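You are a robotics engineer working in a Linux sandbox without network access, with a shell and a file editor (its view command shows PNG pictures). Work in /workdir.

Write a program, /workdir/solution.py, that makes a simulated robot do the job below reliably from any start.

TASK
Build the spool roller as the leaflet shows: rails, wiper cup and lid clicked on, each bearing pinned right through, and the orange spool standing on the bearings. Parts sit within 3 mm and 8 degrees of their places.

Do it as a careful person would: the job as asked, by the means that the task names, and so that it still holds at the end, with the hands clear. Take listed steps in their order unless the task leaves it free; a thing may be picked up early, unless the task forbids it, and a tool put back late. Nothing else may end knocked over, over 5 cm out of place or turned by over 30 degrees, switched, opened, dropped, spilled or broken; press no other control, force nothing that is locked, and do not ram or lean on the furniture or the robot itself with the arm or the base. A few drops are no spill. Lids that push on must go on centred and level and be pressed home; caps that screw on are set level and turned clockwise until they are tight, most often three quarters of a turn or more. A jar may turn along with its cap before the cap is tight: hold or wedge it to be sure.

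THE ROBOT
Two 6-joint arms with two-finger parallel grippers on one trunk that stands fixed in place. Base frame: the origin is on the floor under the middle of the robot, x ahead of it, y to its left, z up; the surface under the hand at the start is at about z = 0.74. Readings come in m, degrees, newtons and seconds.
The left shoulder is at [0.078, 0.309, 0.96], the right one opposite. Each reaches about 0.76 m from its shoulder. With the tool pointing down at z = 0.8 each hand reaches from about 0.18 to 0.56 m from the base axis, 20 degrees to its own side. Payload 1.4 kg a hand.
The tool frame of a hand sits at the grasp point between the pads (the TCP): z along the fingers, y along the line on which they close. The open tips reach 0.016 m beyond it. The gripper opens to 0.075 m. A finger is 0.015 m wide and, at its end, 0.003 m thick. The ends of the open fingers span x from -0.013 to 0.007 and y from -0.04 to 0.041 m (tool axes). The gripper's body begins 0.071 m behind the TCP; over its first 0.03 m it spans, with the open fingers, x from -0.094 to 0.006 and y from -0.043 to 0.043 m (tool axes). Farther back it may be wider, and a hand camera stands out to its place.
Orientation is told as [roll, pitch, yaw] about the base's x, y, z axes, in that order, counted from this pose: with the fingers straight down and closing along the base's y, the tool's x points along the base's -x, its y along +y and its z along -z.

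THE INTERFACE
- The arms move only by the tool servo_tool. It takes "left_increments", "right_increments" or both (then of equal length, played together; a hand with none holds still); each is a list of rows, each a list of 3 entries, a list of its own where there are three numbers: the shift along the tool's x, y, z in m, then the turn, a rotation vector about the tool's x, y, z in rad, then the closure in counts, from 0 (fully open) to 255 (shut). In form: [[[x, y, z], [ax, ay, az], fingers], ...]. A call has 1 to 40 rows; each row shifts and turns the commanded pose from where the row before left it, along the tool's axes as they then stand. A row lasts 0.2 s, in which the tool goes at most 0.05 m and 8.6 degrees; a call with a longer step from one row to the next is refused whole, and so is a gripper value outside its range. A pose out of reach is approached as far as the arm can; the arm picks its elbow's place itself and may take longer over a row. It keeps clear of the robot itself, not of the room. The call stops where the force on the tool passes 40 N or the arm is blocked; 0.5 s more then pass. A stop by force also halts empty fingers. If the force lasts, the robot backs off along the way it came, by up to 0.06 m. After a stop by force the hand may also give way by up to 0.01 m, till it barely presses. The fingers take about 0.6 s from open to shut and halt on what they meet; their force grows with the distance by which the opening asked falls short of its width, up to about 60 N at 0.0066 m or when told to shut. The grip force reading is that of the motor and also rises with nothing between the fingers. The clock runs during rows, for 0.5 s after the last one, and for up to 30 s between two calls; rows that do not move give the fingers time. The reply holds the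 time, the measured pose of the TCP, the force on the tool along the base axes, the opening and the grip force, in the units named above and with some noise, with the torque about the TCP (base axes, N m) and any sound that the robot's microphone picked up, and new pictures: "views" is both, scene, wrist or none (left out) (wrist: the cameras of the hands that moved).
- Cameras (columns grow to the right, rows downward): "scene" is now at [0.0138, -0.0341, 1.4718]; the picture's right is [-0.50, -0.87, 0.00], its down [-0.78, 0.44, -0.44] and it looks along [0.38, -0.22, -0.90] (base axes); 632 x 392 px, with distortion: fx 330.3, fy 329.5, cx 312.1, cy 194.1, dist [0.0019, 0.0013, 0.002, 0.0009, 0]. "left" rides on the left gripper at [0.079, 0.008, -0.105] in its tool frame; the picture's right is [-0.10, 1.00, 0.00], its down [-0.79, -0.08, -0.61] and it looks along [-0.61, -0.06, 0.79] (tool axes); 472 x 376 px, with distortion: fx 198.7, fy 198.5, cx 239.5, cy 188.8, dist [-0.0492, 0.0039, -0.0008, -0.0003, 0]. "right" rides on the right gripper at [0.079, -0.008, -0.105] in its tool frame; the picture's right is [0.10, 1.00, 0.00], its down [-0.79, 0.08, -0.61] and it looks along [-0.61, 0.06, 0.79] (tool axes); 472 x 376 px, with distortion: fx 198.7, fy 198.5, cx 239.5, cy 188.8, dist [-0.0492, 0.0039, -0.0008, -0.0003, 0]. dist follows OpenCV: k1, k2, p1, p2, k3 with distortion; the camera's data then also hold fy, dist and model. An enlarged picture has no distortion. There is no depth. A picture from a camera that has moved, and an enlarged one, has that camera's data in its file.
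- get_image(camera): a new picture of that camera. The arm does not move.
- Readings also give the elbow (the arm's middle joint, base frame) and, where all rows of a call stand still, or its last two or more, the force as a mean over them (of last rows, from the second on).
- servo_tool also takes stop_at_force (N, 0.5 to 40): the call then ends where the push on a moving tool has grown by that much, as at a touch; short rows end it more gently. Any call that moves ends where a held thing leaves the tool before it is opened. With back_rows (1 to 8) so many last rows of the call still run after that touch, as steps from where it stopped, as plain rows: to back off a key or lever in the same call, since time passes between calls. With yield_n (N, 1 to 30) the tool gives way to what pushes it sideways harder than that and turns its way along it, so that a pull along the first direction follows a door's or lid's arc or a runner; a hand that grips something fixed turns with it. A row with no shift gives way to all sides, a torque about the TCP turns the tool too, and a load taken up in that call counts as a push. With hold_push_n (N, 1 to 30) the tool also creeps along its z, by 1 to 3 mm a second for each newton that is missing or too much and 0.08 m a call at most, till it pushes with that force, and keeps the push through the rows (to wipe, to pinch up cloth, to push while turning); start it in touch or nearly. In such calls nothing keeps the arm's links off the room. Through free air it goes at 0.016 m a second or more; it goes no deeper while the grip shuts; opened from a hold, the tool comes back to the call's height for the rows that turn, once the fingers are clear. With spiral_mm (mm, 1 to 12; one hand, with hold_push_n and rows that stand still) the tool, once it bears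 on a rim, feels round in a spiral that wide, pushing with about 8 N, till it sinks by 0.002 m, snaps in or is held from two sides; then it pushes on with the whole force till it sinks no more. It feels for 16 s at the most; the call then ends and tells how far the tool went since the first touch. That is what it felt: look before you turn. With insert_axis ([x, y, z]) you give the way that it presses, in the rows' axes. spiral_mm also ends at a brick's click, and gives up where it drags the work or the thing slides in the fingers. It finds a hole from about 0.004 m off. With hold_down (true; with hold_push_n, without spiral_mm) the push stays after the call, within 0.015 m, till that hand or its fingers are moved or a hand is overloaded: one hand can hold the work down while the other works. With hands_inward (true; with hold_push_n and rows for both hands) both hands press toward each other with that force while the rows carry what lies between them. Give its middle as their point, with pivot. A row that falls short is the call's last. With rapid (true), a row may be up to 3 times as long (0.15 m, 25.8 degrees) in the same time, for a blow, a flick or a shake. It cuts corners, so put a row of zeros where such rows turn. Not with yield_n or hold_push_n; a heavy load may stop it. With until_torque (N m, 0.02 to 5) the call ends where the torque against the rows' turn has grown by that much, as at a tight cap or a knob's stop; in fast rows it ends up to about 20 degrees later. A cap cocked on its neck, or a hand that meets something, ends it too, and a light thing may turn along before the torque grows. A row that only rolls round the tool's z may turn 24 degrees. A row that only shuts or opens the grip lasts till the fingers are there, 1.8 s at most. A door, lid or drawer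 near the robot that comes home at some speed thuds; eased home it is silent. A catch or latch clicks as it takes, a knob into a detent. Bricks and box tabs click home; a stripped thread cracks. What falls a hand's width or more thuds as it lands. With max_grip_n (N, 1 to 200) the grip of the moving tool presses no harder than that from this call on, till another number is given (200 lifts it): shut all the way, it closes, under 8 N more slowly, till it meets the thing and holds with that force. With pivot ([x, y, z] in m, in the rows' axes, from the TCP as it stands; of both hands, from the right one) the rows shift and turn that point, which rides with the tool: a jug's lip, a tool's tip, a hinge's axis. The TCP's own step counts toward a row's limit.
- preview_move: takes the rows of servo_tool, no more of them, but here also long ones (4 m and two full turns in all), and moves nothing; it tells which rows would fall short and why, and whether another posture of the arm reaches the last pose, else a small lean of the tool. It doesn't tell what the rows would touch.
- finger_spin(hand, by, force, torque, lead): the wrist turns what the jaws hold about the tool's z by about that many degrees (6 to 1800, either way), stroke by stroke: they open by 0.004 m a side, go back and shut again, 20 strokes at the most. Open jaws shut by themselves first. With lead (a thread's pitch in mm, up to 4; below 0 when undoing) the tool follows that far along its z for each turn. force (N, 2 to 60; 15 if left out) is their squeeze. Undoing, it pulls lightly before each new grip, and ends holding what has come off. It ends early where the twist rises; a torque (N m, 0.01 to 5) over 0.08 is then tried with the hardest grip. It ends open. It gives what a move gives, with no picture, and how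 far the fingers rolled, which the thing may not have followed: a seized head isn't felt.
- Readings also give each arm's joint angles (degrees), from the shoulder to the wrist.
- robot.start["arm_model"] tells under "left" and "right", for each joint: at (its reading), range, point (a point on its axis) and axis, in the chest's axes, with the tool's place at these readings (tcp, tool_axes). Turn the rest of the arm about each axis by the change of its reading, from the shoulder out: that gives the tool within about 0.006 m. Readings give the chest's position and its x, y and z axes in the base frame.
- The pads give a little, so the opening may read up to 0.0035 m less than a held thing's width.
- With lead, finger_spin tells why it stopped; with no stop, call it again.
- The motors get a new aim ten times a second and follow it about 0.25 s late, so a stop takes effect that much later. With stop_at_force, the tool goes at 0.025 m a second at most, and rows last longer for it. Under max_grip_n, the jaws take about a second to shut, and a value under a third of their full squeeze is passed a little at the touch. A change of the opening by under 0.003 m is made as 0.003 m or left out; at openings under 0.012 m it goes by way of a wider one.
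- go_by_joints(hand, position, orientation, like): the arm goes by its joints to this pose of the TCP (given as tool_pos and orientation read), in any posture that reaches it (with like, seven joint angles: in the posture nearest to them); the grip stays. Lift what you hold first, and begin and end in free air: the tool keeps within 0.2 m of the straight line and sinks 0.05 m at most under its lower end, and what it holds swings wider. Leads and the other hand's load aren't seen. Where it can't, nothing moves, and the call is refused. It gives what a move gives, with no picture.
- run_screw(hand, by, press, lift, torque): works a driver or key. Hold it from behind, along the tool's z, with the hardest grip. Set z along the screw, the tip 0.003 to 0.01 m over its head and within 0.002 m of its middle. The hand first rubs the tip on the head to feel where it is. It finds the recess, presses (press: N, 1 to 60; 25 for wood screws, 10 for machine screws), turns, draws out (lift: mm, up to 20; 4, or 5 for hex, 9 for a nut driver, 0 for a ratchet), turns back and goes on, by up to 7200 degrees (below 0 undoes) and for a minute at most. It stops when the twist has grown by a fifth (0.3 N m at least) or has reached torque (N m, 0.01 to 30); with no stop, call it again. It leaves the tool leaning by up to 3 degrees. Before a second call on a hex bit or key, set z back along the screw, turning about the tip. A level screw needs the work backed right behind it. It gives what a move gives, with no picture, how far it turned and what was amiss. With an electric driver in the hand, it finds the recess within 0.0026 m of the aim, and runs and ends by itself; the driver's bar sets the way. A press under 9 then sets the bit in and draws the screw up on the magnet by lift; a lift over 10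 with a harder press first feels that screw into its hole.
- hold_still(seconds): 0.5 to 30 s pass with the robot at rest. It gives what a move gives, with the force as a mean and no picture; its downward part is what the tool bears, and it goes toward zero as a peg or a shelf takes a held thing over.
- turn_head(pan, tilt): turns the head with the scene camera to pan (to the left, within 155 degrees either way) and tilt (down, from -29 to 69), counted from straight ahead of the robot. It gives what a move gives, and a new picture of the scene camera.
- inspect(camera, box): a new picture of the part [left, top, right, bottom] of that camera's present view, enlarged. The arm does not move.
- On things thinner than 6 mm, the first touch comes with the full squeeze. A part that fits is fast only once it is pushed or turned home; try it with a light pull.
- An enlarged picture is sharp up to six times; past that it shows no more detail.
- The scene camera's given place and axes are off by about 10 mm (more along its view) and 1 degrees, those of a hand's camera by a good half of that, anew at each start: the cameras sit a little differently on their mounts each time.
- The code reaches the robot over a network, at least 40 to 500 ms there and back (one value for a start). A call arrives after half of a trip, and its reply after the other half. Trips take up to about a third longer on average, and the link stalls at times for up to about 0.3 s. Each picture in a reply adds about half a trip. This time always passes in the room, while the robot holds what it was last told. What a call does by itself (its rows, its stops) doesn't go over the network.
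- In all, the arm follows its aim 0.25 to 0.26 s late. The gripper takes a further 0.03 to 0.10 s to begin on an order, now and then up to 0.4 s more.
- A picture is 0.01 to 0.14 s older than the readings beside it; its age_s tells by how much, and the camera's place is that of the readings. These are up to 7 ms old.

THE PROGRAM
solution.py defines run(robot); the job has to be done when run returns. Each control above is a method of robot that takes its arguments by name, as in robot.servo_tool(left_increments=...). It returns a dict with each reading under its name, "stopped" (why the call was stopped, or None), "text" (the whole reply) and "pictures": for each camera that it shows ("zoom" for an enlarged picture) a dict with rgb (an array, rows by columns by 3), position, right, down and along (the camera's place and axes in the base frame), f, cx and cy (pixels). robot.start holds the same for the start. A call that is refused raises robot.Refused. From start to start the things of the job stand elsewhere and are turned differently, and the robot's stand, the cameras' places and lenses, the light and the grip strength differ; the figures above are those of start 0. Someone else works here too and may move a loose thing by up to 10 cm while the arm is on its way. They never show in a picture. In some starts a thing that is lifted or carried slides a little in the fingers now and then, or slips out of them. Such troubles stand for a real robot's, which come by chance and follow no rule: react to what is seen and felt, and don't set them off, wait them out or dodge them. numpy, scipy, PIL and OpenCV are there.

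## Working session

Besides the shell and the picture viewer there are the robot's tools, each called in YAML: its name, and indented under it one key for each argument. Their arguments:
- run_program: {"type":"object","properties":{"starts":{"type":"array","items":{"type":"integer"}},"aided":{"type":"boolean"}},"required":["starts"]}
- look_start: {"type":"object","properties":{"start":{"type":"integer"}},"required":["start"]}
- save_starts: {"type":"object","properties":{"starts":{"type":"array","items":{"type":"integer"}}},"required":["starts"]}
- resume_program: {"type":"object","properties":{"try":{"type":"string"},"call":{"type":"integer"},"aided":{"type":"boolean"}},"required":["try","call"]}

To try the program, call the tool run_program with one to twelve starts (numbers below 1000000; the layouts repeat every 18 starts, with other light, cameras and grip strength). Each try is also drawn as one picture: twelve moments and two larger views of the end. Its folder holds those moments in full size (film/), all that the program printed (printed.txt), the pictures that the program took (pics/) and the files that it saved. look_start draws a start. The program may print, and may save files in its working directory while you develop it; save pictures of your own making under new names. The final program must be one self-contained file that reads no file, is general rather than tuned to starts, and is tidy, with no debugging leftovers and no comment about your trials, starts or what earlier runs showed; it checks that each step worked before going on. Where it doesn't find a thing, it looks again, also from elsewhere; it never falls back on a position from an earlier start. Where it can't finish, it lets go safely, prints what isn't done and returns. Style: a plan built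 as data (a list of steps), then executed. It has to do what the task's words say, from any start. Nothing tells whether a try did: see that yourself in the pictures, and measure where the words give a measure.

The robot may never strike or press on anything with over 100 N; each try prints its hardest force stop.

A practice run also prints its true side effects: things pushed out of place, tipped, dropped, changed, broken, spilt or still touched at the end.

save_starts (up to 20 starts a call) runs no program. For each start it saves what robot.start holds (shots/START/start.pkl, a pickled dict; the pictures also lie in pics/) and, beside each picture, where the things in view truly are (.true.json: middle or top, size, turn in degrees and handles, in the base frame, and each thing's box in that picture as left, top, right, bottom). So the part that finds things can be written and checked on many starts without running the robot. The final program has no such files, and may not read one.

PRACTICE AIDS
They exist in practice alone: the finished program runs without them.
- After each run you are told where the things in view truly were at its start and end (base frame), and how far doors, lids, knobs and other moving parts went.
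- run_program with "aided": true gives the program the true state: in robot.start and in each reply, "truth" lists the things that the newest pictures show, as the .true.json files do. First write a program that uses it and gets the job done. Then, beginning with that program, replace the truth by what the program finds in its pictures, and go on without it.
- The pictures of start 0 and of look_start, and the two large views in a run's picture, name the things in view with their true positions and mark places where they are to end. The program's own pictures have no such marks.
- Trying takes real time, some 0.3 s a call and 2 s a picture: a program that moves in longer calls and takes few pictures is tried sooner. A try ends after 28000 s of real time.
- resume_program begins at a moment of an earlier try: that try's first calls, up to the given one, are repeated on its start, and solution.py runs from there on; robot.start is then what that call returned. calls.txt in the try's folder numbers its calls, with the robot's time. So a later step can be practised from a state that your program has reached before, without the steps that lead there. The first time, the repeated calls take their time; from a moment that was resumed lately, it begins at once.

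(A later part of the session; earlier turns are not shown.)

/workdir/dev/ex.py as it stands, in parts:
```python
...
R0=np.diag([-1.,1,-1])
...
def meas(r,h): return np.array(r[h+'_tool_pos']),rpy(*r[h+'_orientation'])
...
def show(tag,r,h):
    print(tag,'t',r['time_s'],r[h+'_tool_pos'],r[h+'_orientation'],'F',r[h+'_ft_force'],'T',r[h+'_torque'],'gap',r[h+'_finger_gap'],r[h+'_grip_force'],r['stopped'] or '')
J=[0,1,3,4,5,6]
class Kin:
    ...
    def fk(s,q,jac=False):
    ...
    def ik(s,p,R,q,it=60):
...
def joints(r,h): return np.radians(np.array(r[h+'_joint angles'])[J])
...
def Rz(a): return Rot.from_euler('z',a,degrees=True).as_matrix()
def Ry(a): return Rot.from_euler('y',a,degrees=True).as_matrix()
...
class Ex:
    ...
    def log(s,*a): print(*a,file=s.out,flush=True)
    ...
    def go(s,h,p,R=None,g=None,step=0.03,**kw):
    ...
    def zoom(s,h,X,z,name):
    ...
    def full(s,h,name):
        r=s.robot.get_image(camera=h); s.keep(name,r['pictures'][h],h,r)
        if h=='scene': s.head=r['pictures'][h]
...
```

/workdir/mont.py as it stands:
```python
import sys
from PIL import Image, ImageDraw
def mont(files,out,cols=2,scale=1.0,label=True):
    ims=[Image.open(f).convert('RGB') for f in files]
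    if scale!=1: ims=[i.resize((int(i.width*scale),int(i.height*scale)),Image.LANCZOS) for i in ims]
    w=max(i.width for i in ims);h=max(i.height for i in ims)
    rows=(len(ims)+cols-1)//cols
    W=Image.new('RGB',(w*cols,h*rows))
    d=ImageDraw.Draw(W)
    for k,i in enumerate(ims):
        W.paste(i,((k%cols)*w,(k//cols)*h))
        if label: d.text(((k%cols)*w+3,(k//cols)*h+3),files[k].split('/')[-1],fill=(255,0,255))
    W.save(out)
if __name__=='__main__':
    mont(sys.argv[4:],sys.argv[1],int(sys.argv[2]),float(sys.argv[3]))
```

View /workdir/v/a.png

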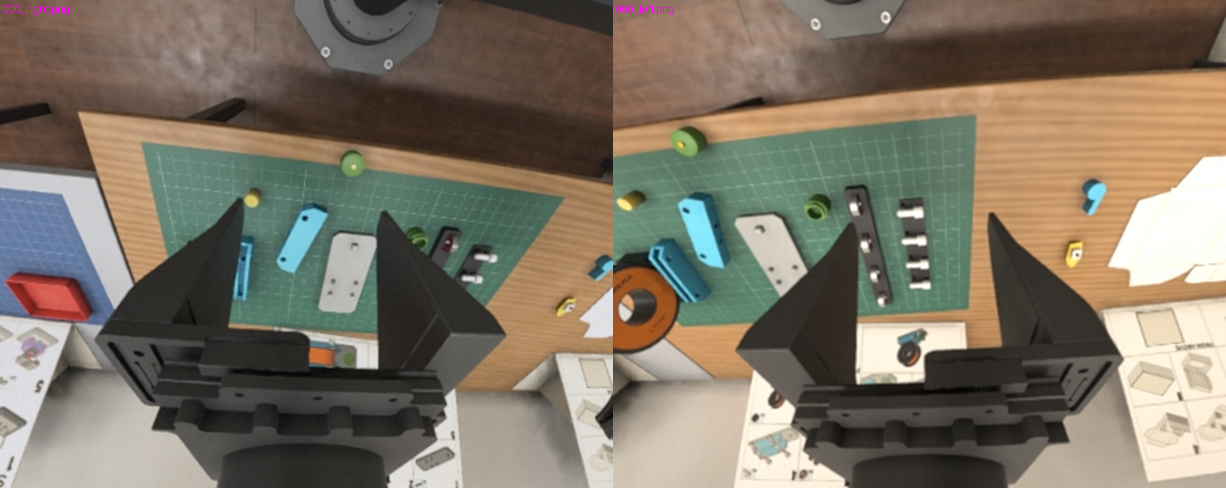

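```bash
cd /workdir
cat > dev/vis.py <<'EOF'
import numpy as np, cv2
from scipy.spatial.transform import Rotation as Rot
from scipy import ndimage as ndi
TABLE=0.74
def pose(R=np.eye(3),p=(0,0,0)):
    T=np.eye(4); T[:3,:3]=R; T[:3,3]=p; return T
def inv(T): return pose(T[:3,:3].T,-T[:3,:3].T@T[:3,3])
def app(T,P): return np.asarray(P)@T[:3,:3].T+T[:3,3]
def rotv(v): return Rot.from_rotvec(v).as_matrix()
def unit(v): v=np.asarray(v,float); return v/np.maximum(np.linalg.norm(v,axis=-1,keepdims=True),1e-12)
class View:
    def __init__(s,pic):
        s.f=pic['f']; s.c=np.array([pic['cx'],pic['cy']]); rgb=pic['rgb']
        if 'dist' in pic:
            K=np.array([[s.f,0,s.c[0]],[0,pic['fy'],s.c[1]],[0,0,1]]); K2=K.copy(); K2[1,1]=s.f
            mx,my=cv2.initUndistortRectifyMap(K,np.array(pic['dist'],float),None,K2,rgb.shape[1::-1],cv2.CV_32FC1)
            rgb=cv2.remap(rgb,mx,my,cv2.INTER_CUBIC,borderMode=cv2.BORDER_REPLICATE)
        s.rgb=rgb; U,_,V=np.linalg.svd(np.array([pic['right'],pic['down'],pic['along']]).T)
        s.T=pose(U@V,pic['position'])
    def px(s,P):
        v=app(inv(s.T),P); return s.c+s.f*v[...,:2]/v[...,2:]
    def rays(s,uv):
        uv=np.asarray(uv,float); return np.concatenate([(uv-s.c)/s.f,np.ones(uv.shape[:-1]+(1,))],-1)@s.T[:3,:3].T
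    def ground(s,uv,z=TABLE):
        d=s.rays(uv); return s.T[:3,3]+d*((z-s.T[2,3])/d[...,2:])
def ridges(view,sig=1.0):
    g=np.log(view.rgb.astype(np.float32).mean(2)+8)
    sm=cv2.GaussianBlur(view.rgb.astype(np.float32),(0,0),2.0*sig)+4
    mat=(sm[...,1]>1.12*sm[...,0])&(sm[...,1]>0.98*sm[...,2])&(sm[...,2]>0.9*sm[...,0])
    mat=cv2.erode(mat.astype(np.uint8),np.ones((3,3)))>0
    D=lambda a,b: ndi.gaussian_filter(g,sig,order=(b,a))
    gx,gy,xx,yy,xy=D(1,0),D(0,1),D(2,0),D(0,2),D(1,1)
    lam=(xx+yy)/2-np.hypot((xx-yy)/2,xy); th=0.5*np.arctan2(2*xy,xx-yy)+np.pi/2
    nx,ny=np.cos(th),np.sin(th); t=-(gx*nx+gy*ny)/np.minimum(lam,-1e-9)
    ok=mat&(lam*sig*sig<-0.012)&(np.abs(t*nx)<0.55)&(np.abs(t*ny)<0.55)
    v,u=np.nonzero(ok)
    return np.c_[u+(t*nx)[ok],v+(t*ny)[ok]],np.c_[nx[ok],ny[ok]],-lam[ok]
EOF
cat > t3.py <<'EOF'
exec(open('dev/vis.py').read())
import pickle
P=pickle.load(open('runs/007_start14/pics.pkl','rb'))
out=[]
for n in ['a0','b0','c0','g0']:
    v=View(P[n]); uv,nn,w=ridges(v); im=cv2.resize(v.rgb[...,::-1],None,fx=1.5,fy=1.5)
    for a in uv: cv2.circle(im,tuple(np.round((a+.5)*1.5-.5).astype(int)),0,(0,0,255))
    out.append(im); print(len(uv))
cv2.imwrite('v/a.png',np.vstack([np.hstack(out[:2]),np.hstack(out[2:])]))
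EOF
python3 t3.py
```

```text
5698
5513
5118
5494
```

View /workdir/v/a.png

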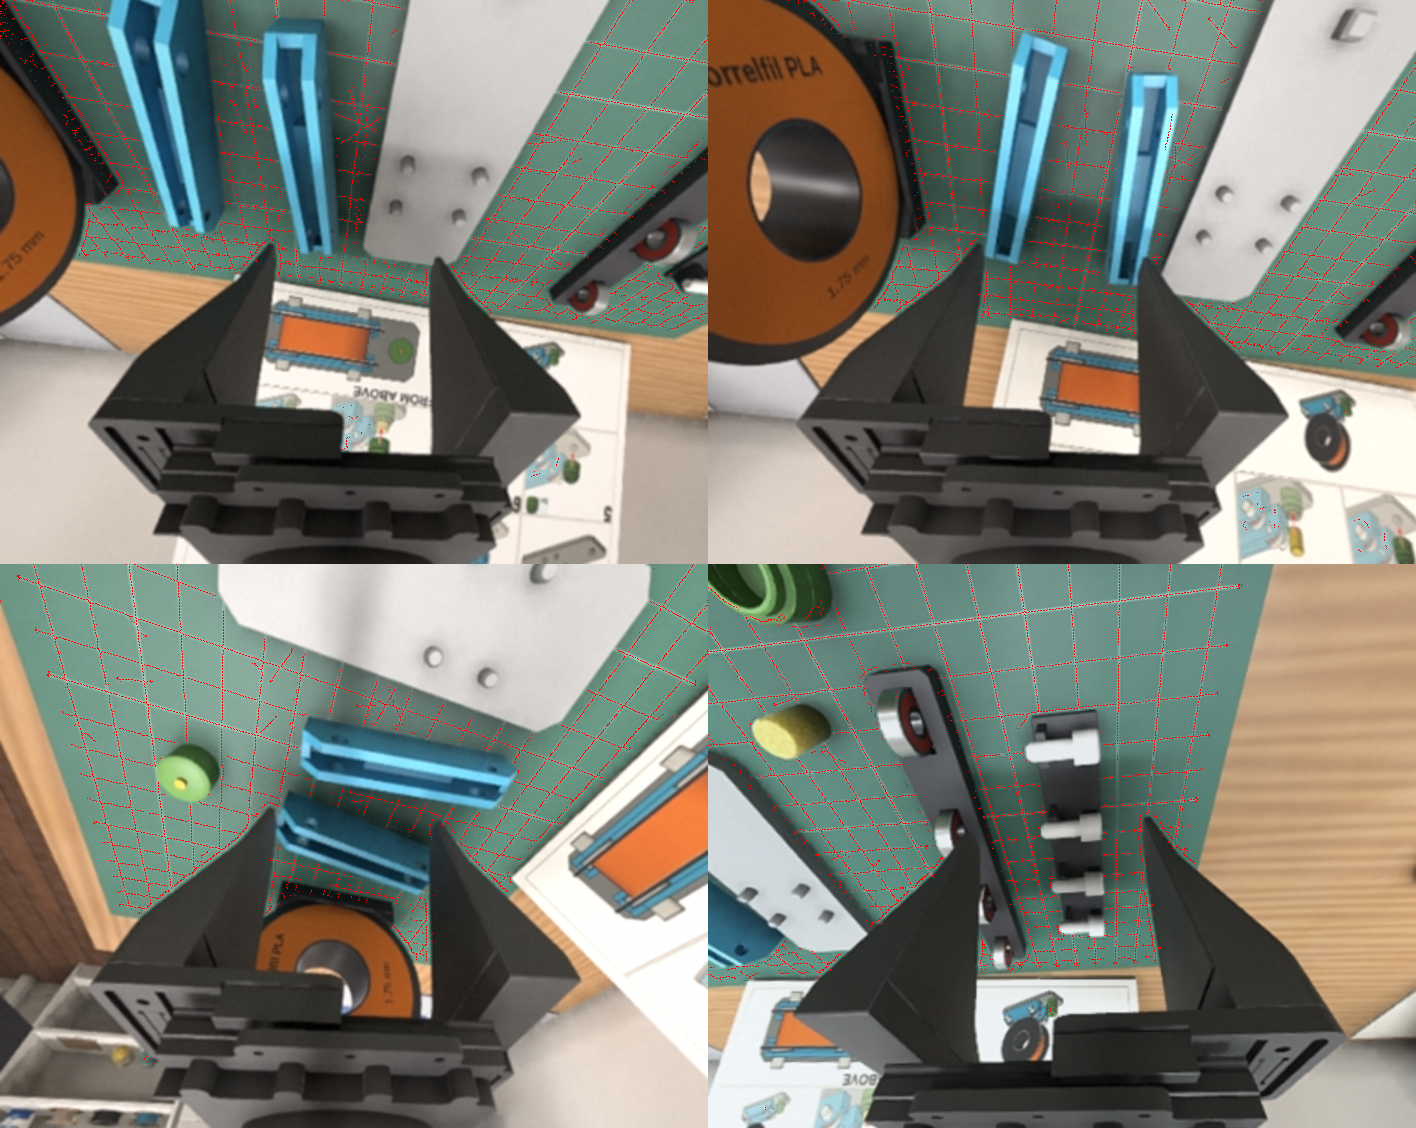

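```bash
cd /workdir; cat >> dev/vis.py <<'EOF'
def locate_on_grid(view,cell=0.02,origin=(0,0),sig=1.0,span=0.2,verbose=False):
    uv,nn,w=ridges(view,sig)
    T=view.T.copy()
    d=np.c_[(uv-view.c)/view.f,np.ones(len(uv))]; tan=np.c_[-nn[:,1],nn[:,0],np.zeros(len(uv))]
    plane=unit(np.cross(d,tan)); R=T[:3,:3]
    for sc in (0.15,0.1,0.07,0.05,0.04,0.03,0.03,0.03):
        n=plane@R.T; fam=np.argmin(np.abs(n[:,:2]),1); r=n[np.arange(len(n)),fam]
        down=unit(d@R.T)[:,2]<-0.3
        wt=down/(1+(r/sc)**2)**2; Jm=np.cross(n,np.eye(3)[fam])
        R=rotv(-np.linalg.solve((Jm.T*wt)@Jm+0.5*np.eye(3),(Jm.T*wt)@r))@R
    keep=down&(np.abs(r)<0.1); d,across,nn=d[keep],1-fam[keep],nn[keep]; idx=np.arange(len(d))
    ray=d@R.T; slope=(ray/-ray[:,2:])[idx,across]; near=(unit(ray)[:,2])**4
    hs=(T[2,3]-TABLE)*np.linspace(1-span,1+span,161)
    Z=np.exp(2j*np.pi*hs[:,None]*slope/cell)*near; S=np.array([Z[:,across==k].sum(1) for k in (0,1)])
    b=np.argmax(np.abs(S).sum(0)); C=np.r_[np.array(origin)-np.angle(S[:,b])*cell/2/np.pi,TABLE+hs[b]]
    C[:2]+=cell*np.round((T[:2,3]-C[:2])/cell); R1=R.copy(); C1=C.copy()
    for sc in (4,3,2,1.5,1,0.7,0.5,0.4,0.4,0.4):
        ray=d@R.T; g=C+ray*((TABLE-C[2])/ray[:,2:]); x=g[idx,across]-np.array(origin)[across]
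        e=x-cell*np.round(x/cell)
        m=np.eye(3)[across]; m[:,2]=-ray[idx,across]/ray[:,2]
        depth=(TABLE-C[2])/ray[:,2]; scale=view.f/depth/np.linalg.norm((m@R)[:,:2],axis=1)
        r=e*scale; Jm=np.c_[m,np.cross(g-C,m)]*scale[:,None]
        wt=(scale*cell>5*sig)/(1+(r/sc/sig)**2)**2
        H=(Jm.T*wt)@Jm; st=-np.linalg.solve(H+np.eye(6),(Jm.T*wt)@r)
        C=C+st[:3]; R=rotv(st[3:])@R
    inl=np.abs(r)<0.6*sig
    if verbose: print('n',len(r),'inl %.2f'%inl.mean(),'rms %.2f'%r[inl].std(),'coh %.2f'%(np.abs(S).sum(0)[b]/near.sum()),'rot',np.degrees(Rot.from_matrix(R@T[:3,:3].T).as_rotvec()).round(2),'dC',((C-T[:3,3])*1000).round(1),'init err',np.degrees(Rot.from_matrix(R@R1.T).magnitude()).round(2),((C-C1)*1000).round(1),'C',C.round(4))
    return pose(R,C),inl.mean()
EOF
cat > t3.py <<'EOF'
exec(open('dev/vis.py').read())
import pickle,time
np.set_printoptions(suppress=True,linewidth=200)
P=pickle.load(open('runs/007_start14/pics.pkl','rb'))
for n in ['a0','b0','c0','d0','f0','g0','h0','i0']:
    v=View(P[n]); print(n,end=' '); locate_on_grid(v,verbose=True)
import json
from PIL import Image
for k in (2,8,12):
  f='runs/004_start14/pics/%03d_zoom'%k
  try:
    p=json.load(open(f+'.json')); p['rgb']=np.array(Image.open(f+'.png').convert('RGB'))
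    t=time.time(); locate_on_grid(View(p),verbose=True); print(time.time()-t)
  except Exception as e: print(e)
EOF
python3 t3.py; ls runs/004_start14/pics | head -20
```

```text
a0 n 2737 inl 0.88 rms 0.23 coh 0.80 rot [-2.68 -1.07  1.67] dC [ 1.8  9.8 -4.1] init err 1.88 [-2.1  7.7 -1.1] C [0.3494 0.0034 0.9068]
b0 n 2794 inl 0.37 rms 0.28 coh 0.78 rot [ 2.25 -0.93  2.09] dC [ 1.3 -3.9  0.5] init err 0.57 [-1.3  1.9  0.5] C [ 0.3824 -0.0794  0.9354]
c0 n 3245 inl 0.93 rms 0.22 coh 0.90 rot [-2.44 -0.83  2.14] dC [-2.7 12.6 -6. ] init err 1.36 [ 4.4  3.5 -0.8] C [0.3986 0.0395 0.9225]
d0 n 2943 inl 0.91 rms 0.23 coh 0.86 rot [-2.44 -0.79  2.19] dC [17.5 13.6 -6.9] init err 2.16 [8.3 7.7 0.2] C [0.3971 0.0218 0.9933]
f0 n 4321 inl 0.93 rms 0.22 coh 0.79 rot [-0.46 -1.72  0.29] dC [  1.6  -6.4 -13.1] init err 1.92 [-1.4 -6.5 -0.6] C [0.2251 0.1521 0.9052]
g0 n 3423 inl 0.94 rms 0.23 coh 0.88 rot [-0.16 -1.61  0.04] dC [  1.3  -6.9 -12. ] init err 2.84 [-2.8 -8.4  2.7] C [0.2982 0.2592 0.9016]
h0 n 4596 inl 0.94 rms 0.19 coh 0.87 rot [ 0.38 -0.83  0.38] dC [-16.3   6.5  -8.2] init err 2.18 [-6.8  3.4 -1.7] C [0.3701 0.3262 0.9051]
i0 n 4393 inl 0.95 rms 0.22 coh 0.97 rot [ 0.48 -2.13 -0.08] dC [ -5.8  -7.5 -11.6] init err 0.48 [ 1.3 -0.9  0.5] C [0.3386 0.1712 0.9012]
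n 1562 inl 0.90 rms 0.19 coh 0.84 rot [ 0.43 -0.48  1.15] dC [ 17.9 -11.9  -8.3] init err 1.84 [ 22.5 -13.7  12.4] C [ 0.0607 -0.0119  1.4851]
0.03461480140686035
n 10542 inl 0.91 rms 0.20 coh 0.86 rot [ 0.23 -0.32  0.98] dC [-0.3 12.3 -6.2] init err 0.92 [-10.2   4.5  -4.3] C [0.0425 0.0123 1.4872]
0.13680648803710938
n 7795 inl 0.88 rms 0.21 coh 0.88 rot [ 0.35 -0.56  1.03] dC [-3.1 -9.3 -7.6] init err 0.56 [-4.5 -6.  -2. ] C [ 0.0397 -0.0093  1.4858]
0.08649086952209473
000_left.json
000_left.png
000_right.json
000_right.png
000_scene.json
000_scene.png
001_scene.json
001_scene.png
002_zoom.json
002_zoom.png
003_zoom.json
003_zoom.png
004_zoom.json
004_zoom.png
005_zoom.json
005_zoom.png
006_zoom.json
006_zoom.png
007_zoom.json
007_zoom.png
```

```bash
cd /workdir; python3 - <<'EOF'
s=open('dev/vis.py').read()
s=s[:s.index('def locate_on_grid')]
s+='''def locate_on_grid(view,cell=0.02,origin=(0,0),sig=1.0,span=0.2,verbose=False):
    uv,nn,w=ridges(view,sig)
    T=view.T.copy(); R=T[:3,:3]
    d=np.c_[(uv-view.c)/view.f,np.ones(len(uv))]; tan=np.c_[-nn[:,1],nn[:,0],np.zeros(len(uv))]
    n=unit(np.cross(d,tan))@R.T; across=np.argmax(np.abs(n[:,:2]),1)
    ok=(np.abs(n[:,:2]).min(1)<0.25)&(unit(d@R.T)[:,2]<-0.3)
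    segs=[]; used=np.zeros(len(uv),bool); ij=np.round(uv).astype(int).clip(0,np.array(view.rgb.shape[1::-1])-1)
    for k in (0,1):
        sel=np.nonzero(ok&(across==k))[0]; m=np.zeros(view.rgb.shape[:2],np.uint8); m[ij[sel,1],ij[sel,0]]=1
        lab=cv2.connectedComponents(cv2.dilate(m,np.ones((2,2))))[1][ij[sel,1],ij[sel,0]]
        for l in np.nonzero(np.bincount(lab)>=7)[0]:
            i=sel[lab==l]; mid=d[i].mean(0); _,sv,V=np.linalg.svd(d[i]-mid,full_matrices=False)
            if sv[1]*view.f/np.sqrt(len(i))<0.5*sig:
                segs.append((*unit(np.cross(mid,V[0])),1-k,0.5/(sv[0]*view.f)+0.003)); used[i]=True
    segs=np.array(segs); plane,fam,sd=segs[:,:3],segs[:,3].astype(int),segs[:,4]
    for sc in (0.2,0.1,0.05,0.03,0.02,0.01,0.005,0.005):
        n=plane@R.T; r=n[np.arange(len(n)),fam]
        wt=1/sd**2/(1+(r/(sc+sd))**2)**2; Jm=np.cross(n,np.eye(3)[fam])
        R=rotv(-np.linalg.solve((Jm.T*wt)@Jm+400*np.eye(3),(Jm.T*wt)@r))@R
    d,across,w=d[used],across[used],w[used]; idx=np.arange(len(d))
    ray=d@R.T; slope=(ray/-ray[:,2:])[idx,across]; near=(unit(ray)[:,2])**4
    hs=(T[2,3]-TABLE)*np.linspace(1-span,1+span,161)
    Z=np.exp(2j*np.pi*hs[:,None]*slope/cell)*near; S=np.array([Z[:,across==k].sum(1) for k in (0,1)])
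    b=np.argmax(np.abs(S).sum(0)); C=np.r_[np.array(origin)-np.angle(S[:,b])*cell/2/np.pi,TABLE+hs[b]]
    C[:2]+=cell*np.round((T[:2,3]-C[:2])/cell); R1=R.copy(); C1=C.copy()
    for sc in (3,2,1.5,1,0.7,0.5,0.4,0.4,0.4):
        ray=d@R.T; g=C+ray*((TABLE-C[2])/ray[:,2:]); x=g[idx,across]-np.array(origin)[across]
        e=x-cell*np.round(x/cell)
        m=np.eye(3)[across]; m[:,2]=-ray[idx,across]/ray[:,2]
        depth=(TABLE-C[2])/ray[:,2]; scale=view.f/depth/np.linalg.norm((m@R)[:,:2],axis=1)
        r=e*scale; Jm=np.c_[m,np.cross(g-C,m)]*scale[:,None]
        wt=(scale*cell>5*sig)/(1+(r/sc/sig)**2)**2
        H=(Jm.T*wt)@Jm; st=-np.linalg.solve(H+np.eye(6),(Jm.T*wt)@r)
        C=C+st[:3]; R=rotv(st[3:])@R
    inl=np.abs(r)<0.6*sig
    line=np.round(x/cell).astype(int)%5
    bold=np.array([[np.median(w[inl&(across==k)&(line==j)]) if (inl&(across==k)&(line==j)).sum()>10 else 0 for j in range(5)] for k in (0,1)])
    bold/=bold.max(1,keepdims=True)
    if verbose: print('n',len(r),'inl %.2f'%inl.mean(),'rms %.2f'%r[inl].std(),'coh %.2f'%(np.abs(S).sum(0)[b]/near.sum()),'rot',np.degrees(Rot.from_matrix(R@T[:3,:3].T).as_rotvec()).round(2),'dC',((C-T[:3,3])*1000).round(1),'init',np.degrees(Rot.from_matrix(R@R1.T).magnitude()).round(2),bold.round(1).tolist())
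    return pose(R,C),inl.mean(),bold
'''
open('dev/vis.py','w').write(s)
EOF
python3 t3.py
cat dev/ex.py > solution.py; cat >> solution.py <<'EOF'
def run(robot):
    E=Ex(robot); rng=np.random.default_rng(1)
    tr={t['name']:t for t in robot.start['truth']}; B=np.array(tr['roller base']['centre'])
    for h,sg in (('right',-1),('left',1)):
        o='left' if h=='right' else 'right'
        E.go(o,meas(E.r,o)[0]*[1,1,0]+[0,0,0.96],R0); E.go(o,[0.26,-sg*0.45,0.96],R0)
        E.go(h,[0.3,sg*0.1,0.96],R0)
        E.go(h,[B[0]-0.17,B[1]+sg*0.05,0.85],R0)
        for g in (0,128,200,255):
            E.go(h,E.cmd[h][0],g=g); E.r=robot.hold_still(seconds=1)
            p,R=meas(E.r,h)
            E.zoom(h,p,2.5,f'{h}_fing{g}_z2')
            if g in(0,): 
                E.zoom(h,p+R@[0,0.0375,0.005],6,f'{h}_fing{g}_p'); E.zoom(h,p+R@[0,-0.0375,0.005],6,f'{h}_fing{g}_m')
            if g>=200: E.zoom(h,p,6,f'{h}_fing{g}_z6')
        E.g[h]=0; k=0
        while k<22:
            p=np.r_[B[0]+rng.uniform(-0.2,0.09),B[1]+(rng.uniform(-0.12,0.08) if sg<0 else rng.uniform(-0.04,0.25)),rng.uniform(0.85,0.88)]
            R=Ry(-rng.uniform(0,30))@Rz(rng.choice([0,0,-60,60,-90,90]))@R0
            if sg<0 and p[1]<B[1]-0.05 and abs(R[1,0])>0.5: continue
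            q0=joints(E.r,h); good=True; q=q0
            for t in np.linspace(0,1,8):
                Rt=E.cmd[h][1]@Rot.from_rotvec(t*Rot.from_matrix(E.cmd[h][1].T@R).as_rotvec()).as_matrix()
                q,e=E.K[h].ik(E.cmd[h][0]*(1-t)+p*t,Rt,q); good&=e<1e-4
            if not good: continue
            E.go(h,p,R); E.full(h,f'{h}_{k:02d}'); k+=1
        E.go(h,[0.3,B[1]+sg*0.05,0.9],R0)
EOF
```

```text
a0 n 3629 inl 0.90 rms 0.24 coh 0.96 rot [-2.69 -1.08  1.67] dC [ 1.7  9.8 -4.1] init 0.39 [[1.0, 0.5, 0.4000000059604645, 0.30000001192092896, 0.4000000059604645], [0.6000000238418579, 0.6000000238418579, 0.5, 1.0, 0.4000000059604645]]
b0 n 3576 inl 0.92 rms 0.26 coh 0.97 rot [-2.38 -0.96  1.96] dC [ 1.  -7.7 -3.3] init 0.19 [[1.0, 0.5, 0.5, 0.5, 0.6000000238418579], [0.5, 0.5, 1.0, 0.4000000059604645, 0.5]]
c0 n 3958 inl 0.93 rms 0.22 coh 0.97 rot [-2.45 -0.83  2.14] dC [-2.7 -7.4 -6. ] init 0.47 [[1.0, 0.6000000238418579, 0.6000000238418579, 0.5, 0.6000000238418579], [0.30000001192092896, 0.30000001192092896, 1.0, 0.4000000059604645, 0.6000000238418579]]
d0 n 3646 inl 0.93 rms 0.23 coh 0.97 rot [-2.43 -0.8   2.19] dC [-2.6 -6.4 -6.9] init 0.13 [[1.0, 0.5, 0.6000000238418579, 0.5, 0.6000000238418579], [0.4000000059604645, 0.30000001192092896, 1.0, 0.4000000059604645, 0.6000000238418579]]
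f0 n 5199 inl 0.95 rms 0.22 coh 0.99 rot [-0.46 -1.72  0.29] dC [  1.6  -6.4 -13.1] init 0.21 [[1.0, 0.6000000238418579, 0.5, 0.699999988079071, 0.699999988079071], [0.699999988079071, 0.6000000238418579, 1.0, 0.5, 0.6000000238418579]]
g0 n 3774 inl 0.96 rms 0.23 coh 0.99 rot [-0.17 -1.61  0.04] dC [  1.3  -6.8 -12. ] init 0.55 [[1.0, 0.5, 0.5, 0.5, 0.4000000059604645], [0.800000011920929, 0.800000011920929, 1.0, 0.8999999761581421, 0.5]]
h0 n 5283 inl 0.95 rms 0.20 coh 0.98 rot [ 0.38 -0.84  0.38] dC [ 3.7  6.5 -8.2] init 0.33 [[1.0, 0.6000000238418579, 0.6000000238418579, 0.5, 0.5], [1.0, 1.0, 0.8999999761581421, 0.8999999761581421, 0.8999999761581421]]
i0 n 4926 inl 0.96 rms 0.22 coh 0.99 rot [ 0.47 -2.13 -0.08] dC [ -5.8  -7.4 -11.6] init 0.07 [[1.0, 0.5, 0.5, 0.5, 0.5], [0.800000011920929, 0.800000011920929, 1.0, 0.4000000059604645, 0.6000000238418579]]
n 1646 inl 0.95 rms 0.20 coh 0.88 rot [ 0.42 -0.46  1.15] dC [-1.9  8.3 -8.1] init 0.82 [[0.0, 0.0, 0.0, 0.9, 1.0], [0.6, 0.6, 0.5, 1.0, 0.4]]
0.03424477577209473
n 10950 inl 0.97 rms 0.20 coh 0.96 rot [ 0.24 -0.32  0.98] dC [-0.3 12.2 -6.3] init 0.77 [[1.0, 0.6000000238418579, 0.6000000238418579, 0.6000000238418579, 0.6000000238418579], [0.6000000238418579, 0.6000000238418579, 0.6000000238418579, 1.0, 0.4000000059604645]]
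0.1621239185333252
n 7324 inl 0.96 rms 0.21 coh 0.99 rot [ 0.35 -0.57  1.03] dC [-3.1 -9.3 -7.7] init 0.54 [[1.0, 0.6000000238418579, 0.6000000238418579, 0.6000000238418579, 0.6000000238418579], [0.6000000238418579, 0.5, 1.0, 0.4000000059604645, 0.6000000238418579]]
0.08321523666381836
```

run_program:
  starts: [9,15]
  aided: true

```text
start 9: the program ran to its end; ended at 204 s after 130 calls; force stops 0; side effects: none; picture: runs/009_start9/film.png
truly, at the start (base frame, m): ball bearing middle [0.335, 0.19, 0.758], turned 0.0 degrees; white axle pin middle [0.353, 0.26, 0.759], turned 0.0 degrees; ball bearing middle [0.399, 0.19, 0.758], turned 0.0 degrees; white axle pin middle [0.401, 0.26, 0.759], turned 180.0 degrees; ball bearing middle [0.463, 0.19, 0.758], turned 0.0 degrees; white axle pin middle [0.449, 0.26, 0.759], turned 180.0 degrees; ball bearing middle [0.527, 0.19, 0.758], turned 0.0 degrees; white axle pin middle [0.497, 0.26, 0.759], turned 0.0 degrees; yellow felt plug middle [0.451, 0.116, 0.753], turned 53.0 degrees; orange filament spool middle [0.445, -0.2, 0.816], turned -85.0 degrees; blue rail middle [0.424, -0.062, 0.758], turned -87.0 degrees; blue rail middle [0.424, -0.12, 0.758], turned -104.0 degrees; green wiper cup middle [0.269, 0.132, 0.754], turned 158.0 degrees; green wiper lid middle [0.256, -0.128, 0.752], turned 15.0 degrees; roller base middle [0.432, 0.04, 0.75], turned -90.0 degrees; blue whistle middle [0.357, 0.513, 0.748], turned -10.0 degrees
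truly, at the end (base frame, m): ball bearing middle [0.335, 0.19, 0.758], turned 0.0 degrees; white axle pin middle [0.353, 0.26, 0.759], turned 0.0 degrees; ball bearing middle [0.399, 0.19, 0.758], turned 0.0 degrees; white axle pin middle [0.401, 0.26, 0.759], turned 180.0 degrees; ball bearing middle [0.463, 0.19, 0.758], turned 0.0 degrees; white axle pin middle [0.449, 0.26, 0.759], turned 180.0 degrees; ball bearing middle [0.527, 0.19, 0.758], turned 0.0 degrees; white axle pin middle [0.497, 0.26, 0.759], turned 0.0 degrees; yellow felt plug middle [0.451, 0.116, 0.753], turned 53.0 degrees; orange filament spool middle [0.445, -0.2, 0.816], turned -85.0 degrees; blue rail middle [0.424, -0.062, 0.758], turned -87.0 degrees; blue rail middle [0.424, -0.12, 0.758], turned -104.0 degrees; green wiper cup middle [0.269, 0.132, 0.754], turned 158.0 degrees; green wiper lid middle [0.256, -0.128, 0.752], turned 15.0 degrees; roller base middle [0.432, 0.04, 0.75], turned -90.0 degrees; scrap tray middle [0.555, -0.515, 0.753], turned -90.0 degrees

start 15: the program ran to its end; ended at 214 s after 130 calls; force stops 0; side effects: none; picture: runs/009_start15/film.png
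truly, at the start (base frame, m): ball bearing middle [0.385, 0.14, 0.758], turned 0.0 degrees; white axle pin middle [0.403, 0.21, 0.759], turned 0.0 degrees; ball bearing middle [0.449, 0.14, 0.758], turned 0.0 degrees; white axle pin middle [0.451, 0.21, 0.759], turned 180.0 degrees; ball bearing middle [0.513, 0.14, 0.758], turned 0.0 degrees; white axle pin middle [0.499, 0.21, 0.759], turned 180.0 degrees; ball bearing middle [0.577, 0.14, 0.758], turned 0.0 degrees; white axle pin middle [0.547, 0.21, 0.759], turned 0.0 degrees; yellow felt plug middle [0.35, -0.038, 0.753], turned -177.0 degrees; orange filament spool middle [0.495, -0.25, 0.816], turned -85.0 degrees; blue rail middle [0.401, -0.094, 0.758], turned -104.0 degrees; blue rail middle [0.489, -0.171, 0.758], turned -86.0 degrees; green wiper cup middle [0.396, 0.078, 0.754], turned 50.0 degrees; green wiper lid middle [0.334, 0.064, 0.752], turned 39.0 degrees; roller base middle [0.482, -0.01, 0.75], turned -90.0 degrees; blue whistle middle [0.407, 0.463, 0.748], turned -10.0 degrees
truly, at the end (base frame, m): ball bearing middle [0.385, 0.14, 0.758], turned 0.0 degrees; white axle pin middle [0.403, 0.21, 0.759], turned 0.0 degrees; ball bearing middle [0.449, 0.14, 0.758], turned 0.0 degrees; white axle pin middle [0.451, 0.21, 0.759], turned 180.0 degrees; ball bearing middle [0.513, 0.14, 0.758], turned 0.0 degrees; white axle pin middle [0.499, 0.21, 0.759], turned 180.0 degrees; ball bearing middle [0.577, 0.14, 0.758], turned 0.0 degrees; white axle pin middle [0.547, 0.21, 0.759], turned 0.0 degrees; yellow felt plug middle [0.35, -0.038, 0.753], turned -177.0 degrees; orange filament spool middle [0.495, -0.25, 0.816], turned -85.0 degrees; blue rail middle [0.401, -0.094, 0.758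], turned -104.0 degrees; blue rail middle [0.489, -0.171, 0.758], turned -86.0 degrees; green wiper cup middle [0.396, 0.078, 0.754], turned 50.0 degrees; green wiper lid middle [0.334, 0.064, 0.752], turned 39.0 degrees; roller base middle [0.482, -0.01, 0.75], turned -90.0 degrees; scrap tray middle [0.605, -0.565, 0.753], turned -90.0 degrees
truly, parts that move: white toy box right lid wing turns from 90 (shut) to 0 (open) degrees: 0 at the start, 0 to 0 on the way, 0 at the end
```

```bash
cd /workdir; cat > t4.py <<'EOF'
exec(open('dev/ex.py').read()); exec(open('dev/vis.py').read())
from scipy.optimize import least_squares
np.set_printoptions(precision=2)
for run,st in (('009_start9',9),('009_start15',15)):
    P=pickle.load(open(f'runs/{run}/pics.pkl','rb')); S=pickle.load(open(f'shots/{st}/start.pkl','rb'))
    for h in ('right','left'):
        K=Kin(S['arm_model'][h]); D=[]
        for k in range(22):
            p=P[f'{h}_{k:02d}']; v=View(p); T,inl,bold=locate_on_grid(v)
            r=p['reading']; q=K.ik(*meas(r,h),joints(r,h))[0]
            if inl<0.8: print('bad',k,inl); continue
            pp,RR=K.fk(q); D.append((q,inv(pose(RR,pp))@v.T,T,v.T))
        def model(x,q,M):
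            pp,RR,Jm=K.fk(q,True); g=Jm[2]  # gravity lever
            pp,RR=K.fk(q+x[:6]+np.r_[0,x[14:17]*g[1:4],0,0]); return pose(RR,pp)@M@pose(rotv(x[9:12]),x[6:9])
        def res(x,wxy,flex,raw=False):
            o=[]
            for q,M,T,_ in D:
                Tm=model(x,q,M); e=T[:3,3]-Tm[:3,3]; e[:2]+=x[12:14]; e[:2]-=0.02*np.round(e[:2]/0.02)
                o.append(np.r_[e*1000,np.degrees(Rot.from_matrix(T[:3,:3]@Tm[:3,:3].T).as_rotvec())])
            o=np.array(o)
            if raw: return o
            return np.r_[(o*[wxy,wxy,1,5,5,5]).ravel(),x[:6]/0.05,x[6:9]/0.005,x[9:12]/0.01,x[12:14]/0.02,x[14:17]/flex]
        raw=np.array([np.r_[(T[:3,3]-V[:3,3])*1000,np.degrees(Rot.from_matrix(T[:3,:3]@V[:3,:3].T).as_rotvec())] for _,_,T,V in D])
        print(run,h,'raw mean',raw.mean(0),'sd',raw.std(0))
        for flex in (1e-6,0.1):
            best=None
            x0=least_squares(res,np.zeros(17),args=(0,flex)).x
            for ox in (-.007,0,.007):
              for oy in (-.007,0,.007):
                x=x0.copy(); x[12:14]=ox,oy
                f=least_squares(res,x,args=(1,flex),loss='soft_l1',max_nfev=15)
                if best is None or f.cost<best.cost: best=f
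            x=best.x; print('   flex',flex,'dq',np.degrees(x[:6]),'mount',x[6:9]*1000,np.degrees(x[9:12]),'orig',x[12:14]*1000,'fl',x[14:17],'res sd',res(x,1,flex,True).std(0))
EOF
python3 t4.py; R=runs/009_start9; python3 mont.py v/a.png 3 1 $R/right_fing0_z2.png $R/right_fing0_m.png $R/right_fing0_p.png $R/right_fing128_z2.png $R/right_fing200_z6.png $R/right_fing255_z6.png $R/left_fing0_z2.png $R/left_fing200_z6.png $R/left_fing255_z6.png
```

```text
009_start9 right raw mean [ 0.25 -0.54 -1.72 -0.18  3.04  2.72] sd [5.57 3.48 2.19 0.71 0.24 0.35]
   flex 1e-06 dq [-1.03  0.57  0.1   0.77 -2.73 -3.38] mount [-2.26  0.16  0.55] [0.19 0.13 0.08] orig [-3.14  9.95] fl [-0.  0. -0.] res sd [0.82 0.67 0.91 0.1  0.12 0.16]
   flex 0.1 dq [-1.    0.44  0.57  0.79 -2.69 -3.34] mount [-2.32  0.09  0.59] [0.21 0.15 0.1 ] orig [-3.22 -9.9 ] fl [-0.01  0.04 -0.05] res sd [0.84 0.67 0.84 0.11 0.12 0.16]
009_start9 left raw mean [-0.12 -3.32 -4.22  0.76 -1.99  1.75] sd [7.75 3.23 2.09 0.69 0.35 0.23]
   flex 1e-06 dq [ 0.7   0.02  0.06 -1.03  2.04  2.13] mount [-3.79  5.37  9.34] [-0.42 -0.   -0.  ] orig [3.42 8.98] fl [-0.  0.  0.] res sd [0.55 0.58 0.5  0.13 0.13 0.13]
   flex 0.1 dq [ 0.69 -0.7   0.53 -0.88  2.04  2.12] mount [-3.76  4.73 10.21] [-0.4   0.    0.01] orig [3.18 9.36] fl [-0.02  0.03 -0.05] res sd [0.48 0.55 0.44 0.12 0.09 0.13]
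009_start15 right raw mean [-2.31  2.46 -1.8  -1.3   3.38 -0.44] sd [2.93 7.01 2.65 0.67 0.54 0.3 ]
   flex 1e-06 dq [-0.54  0.57 -0.28  2.99 -1.63 -0.03] mount [-4.07  0.11  3.62] [-0.13 -0.51 -0.22] orig [0.39 3.55] fl [-0. -0. -0.] res sd [1.35 0.78 1.26 0.25 0.38 0.18]
   flex 0.1 dq [-0.49  0.38  0.3   3.   -1.56  0.05] mount [-4.18 -0.13  3.78] [-0.11 -0.45 -0.19] orig [0.26 3.86] fl [-0.01  0.05 -0.07] res sd [1.36 0.78 1.14 0.27 0.38 0.18]
009_start15 left raw mean [ 1.76 -1.2   4.83  1.27 -1.06  1.8 ] sd [4.89 6.97 3.26 0.5  0.55 0.2 ]
   flex 1e-06 dq [ 0.69 -0.07  0.4  -0.14  2.3   2.08] mount [ -0.94  -0.3  -10.39] [-0.15 -0.13 -0.17] orig [8.39 1.78] fl [-0. -0. -0.] res sd [0.44 0.47 0.43 0.11 0.13 0.11]
   flex 0.1 dq [ 0.71 -0.76  0.7   0.    2.32  2.1 ] mount [-0.92 -0.96 -9.51] [-0.13 -0.13 -0.16] orig [8.21 2.04] fl [-0.02  0.02 -0.03] res sd [0.45 0.44 0.36 0.11 0.09 0.11]
```

View /workdir/v/a.png

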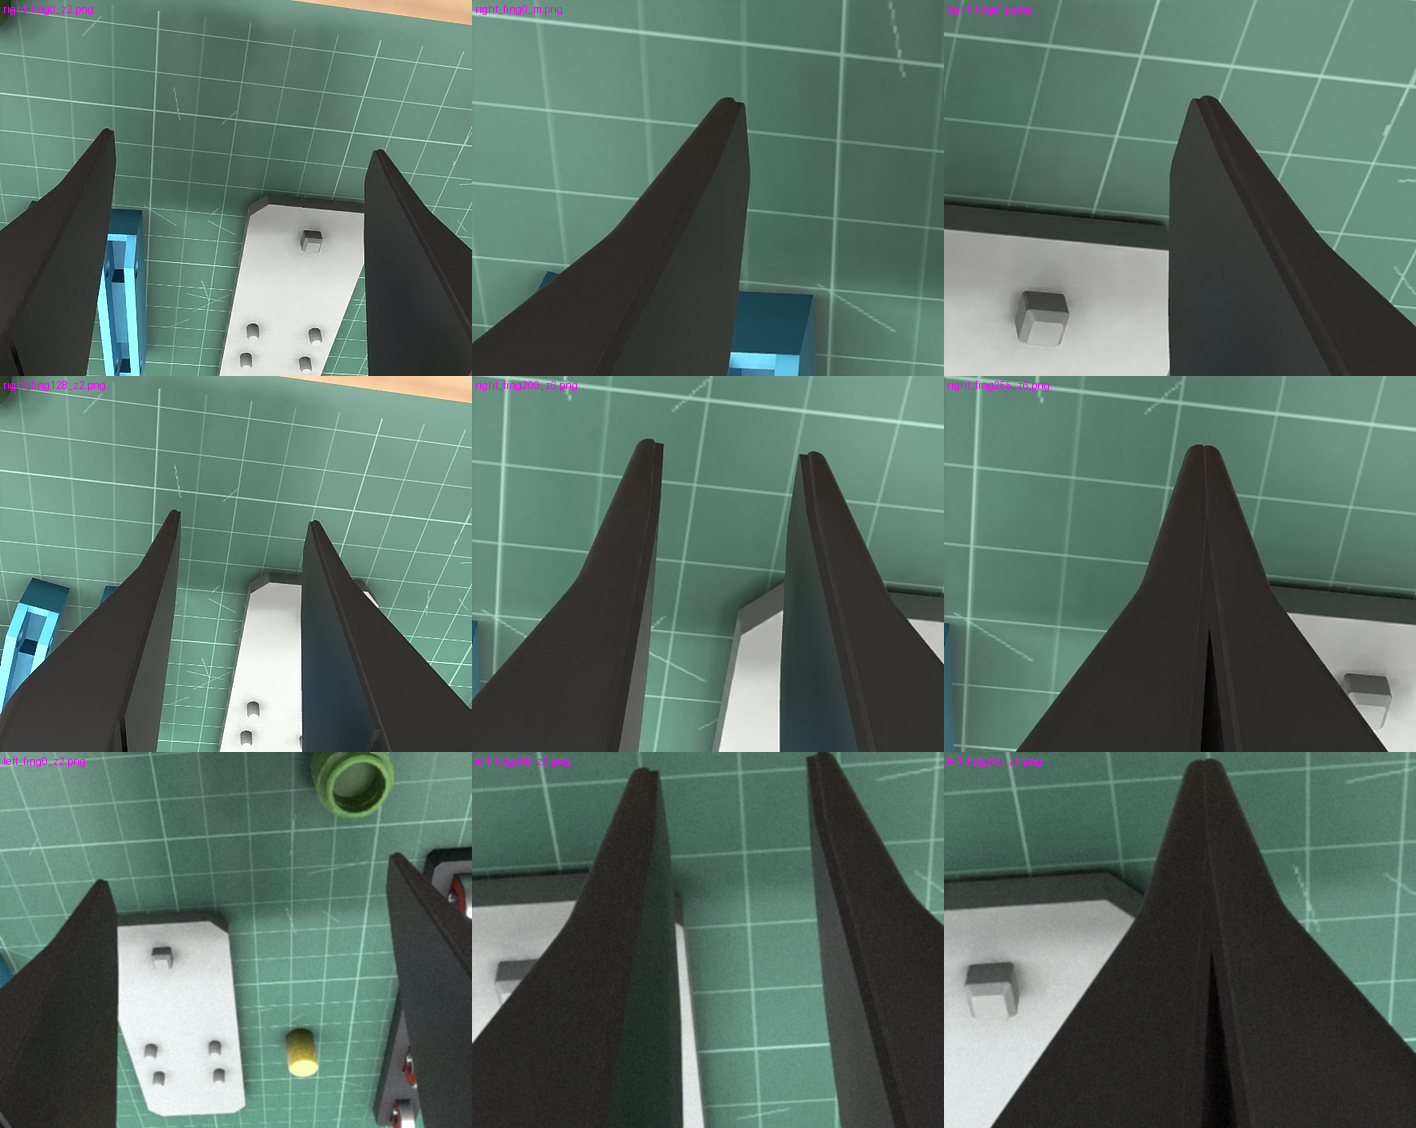

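```bash
cd /workdir; cat > t5.py <<'EOF'
exec(open('dev/ex.py').read()); exec(open('dev/vis.py').read())
P=pickle.load(open('runs/009_start9/pics.pkl','rb'))
h='right'
def toolview(p,dm):
    v=View(p); r=p['reading']; pp,RR=meas(r,h); v.T=inv(pose(RR,pp))@v.T@pose(rotv(np.radians(dm[3:])),np.array(dm[:3])/1000); return v,r[h+'_finger_gap']
out=[]
for n,sg in (('right_fing0_z2',1),('right_fing0_z2',-1),('right_00',1)):
    v,gap=toolview(P[n],[-2.3,0.1,0.6,0.2,0.15,0.1]); print(gap,v.T)
    s=5; xs=np.arange(-70,30,1/s); zs=np.arange(-80,25,1/s); X,Z=np.meshgrid(xs,zs)
    uv=v.px(np.stack([X/1000,np.full_like(X,sg*gap/2),Z/1000],-1)).astype(np.float32)
    im=cv2.remap(v.rgb[...,::-1],uv[...,0],uv[...,1],cv2.INTER_CUBIC); im=(255*(im/255.)**0.55).astype(np.uint8)
    for x in range(-70,30,10): cv2.line(im,((x+70)*s,0),((x+70)*s,999),(0,0,255) if x==0 else (90,90,200)); cv2.putText(im,str(x),((x+70)*s,10),0,0.35,(0,255,255))
    for z in range(-80,25,10): cv2.line(im,(0,(z+80)*s),(999,(z+80)*s),(0,0,255) if z==0 else (90,90,200)); cv2.putText(im,str(z),(0,(z+80)*s),0,0.35,(0,255,255))
    out.append(im)
cv2.imwrite('v/a.png',np.hstack(out))
for k in P:
    if 'fing' in k: print(k,P[k]['reading'][P[k]['hand']+'_finger_gap'],P[k]['reading'][P[k]['hand']+'_grip_force'],round(P[k]['f']))
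EOF
python3 t5.py
```

```text
0.075 [[ 0.0993 -0.7886 -0.6068  0.0789]
 [ 0.9951  0.0765  0.0634 -0.0099]
 [-0.0036 -0.6101  0.7923 -0.1043]
 [ 0.      0.      0.      1.    ]]
0.075 [[ 0.0993 -0.7886 -0.6068  0.0789]
 [ 0.9951  0.0765  0.0634 -0.0099]
 [-0.0036 -0.6101  0.7923 -0.1043]
 [ 0.      0.      0.      1.    ]]
0.075 [[ 0.0994 -0.7875 -0.6082  0.0798]
 [ 0.995   0.0756  0.0647 -0.0089]
 [-0.005  -0.6116  0.7911 -0.1053]
 [ 0.      0.      0.      1.    ]]
right_fing0_z2 0.075 0.1 488
right_fing0_p 0.075 0.1 1176
right_fing0_m 0.075 0.1 1174
right_fing128_z2 0.037 0.0 488
right_fing200_z2 0.016 0.0 488
right_fing200_z6 0.016 0.0 1188
right_fing255_z2 0.0 41.3 488
right_fing255_z6 0.0 41.3 1188
left_fing0_z2 0.075 0.1 487
left_fing0_p 0.075 0.1 1173
left_fing0_m 0.075 0.1 1176
left_fing128_z2 0.037 0.0 487
left_fing200_z2 0.016 0.1 487
left_fing200_z6 0.016 0.1 1187
left_fing255_z2 0.0 41.4 487
left_fing255_z6 0.0 41.4 1187
```

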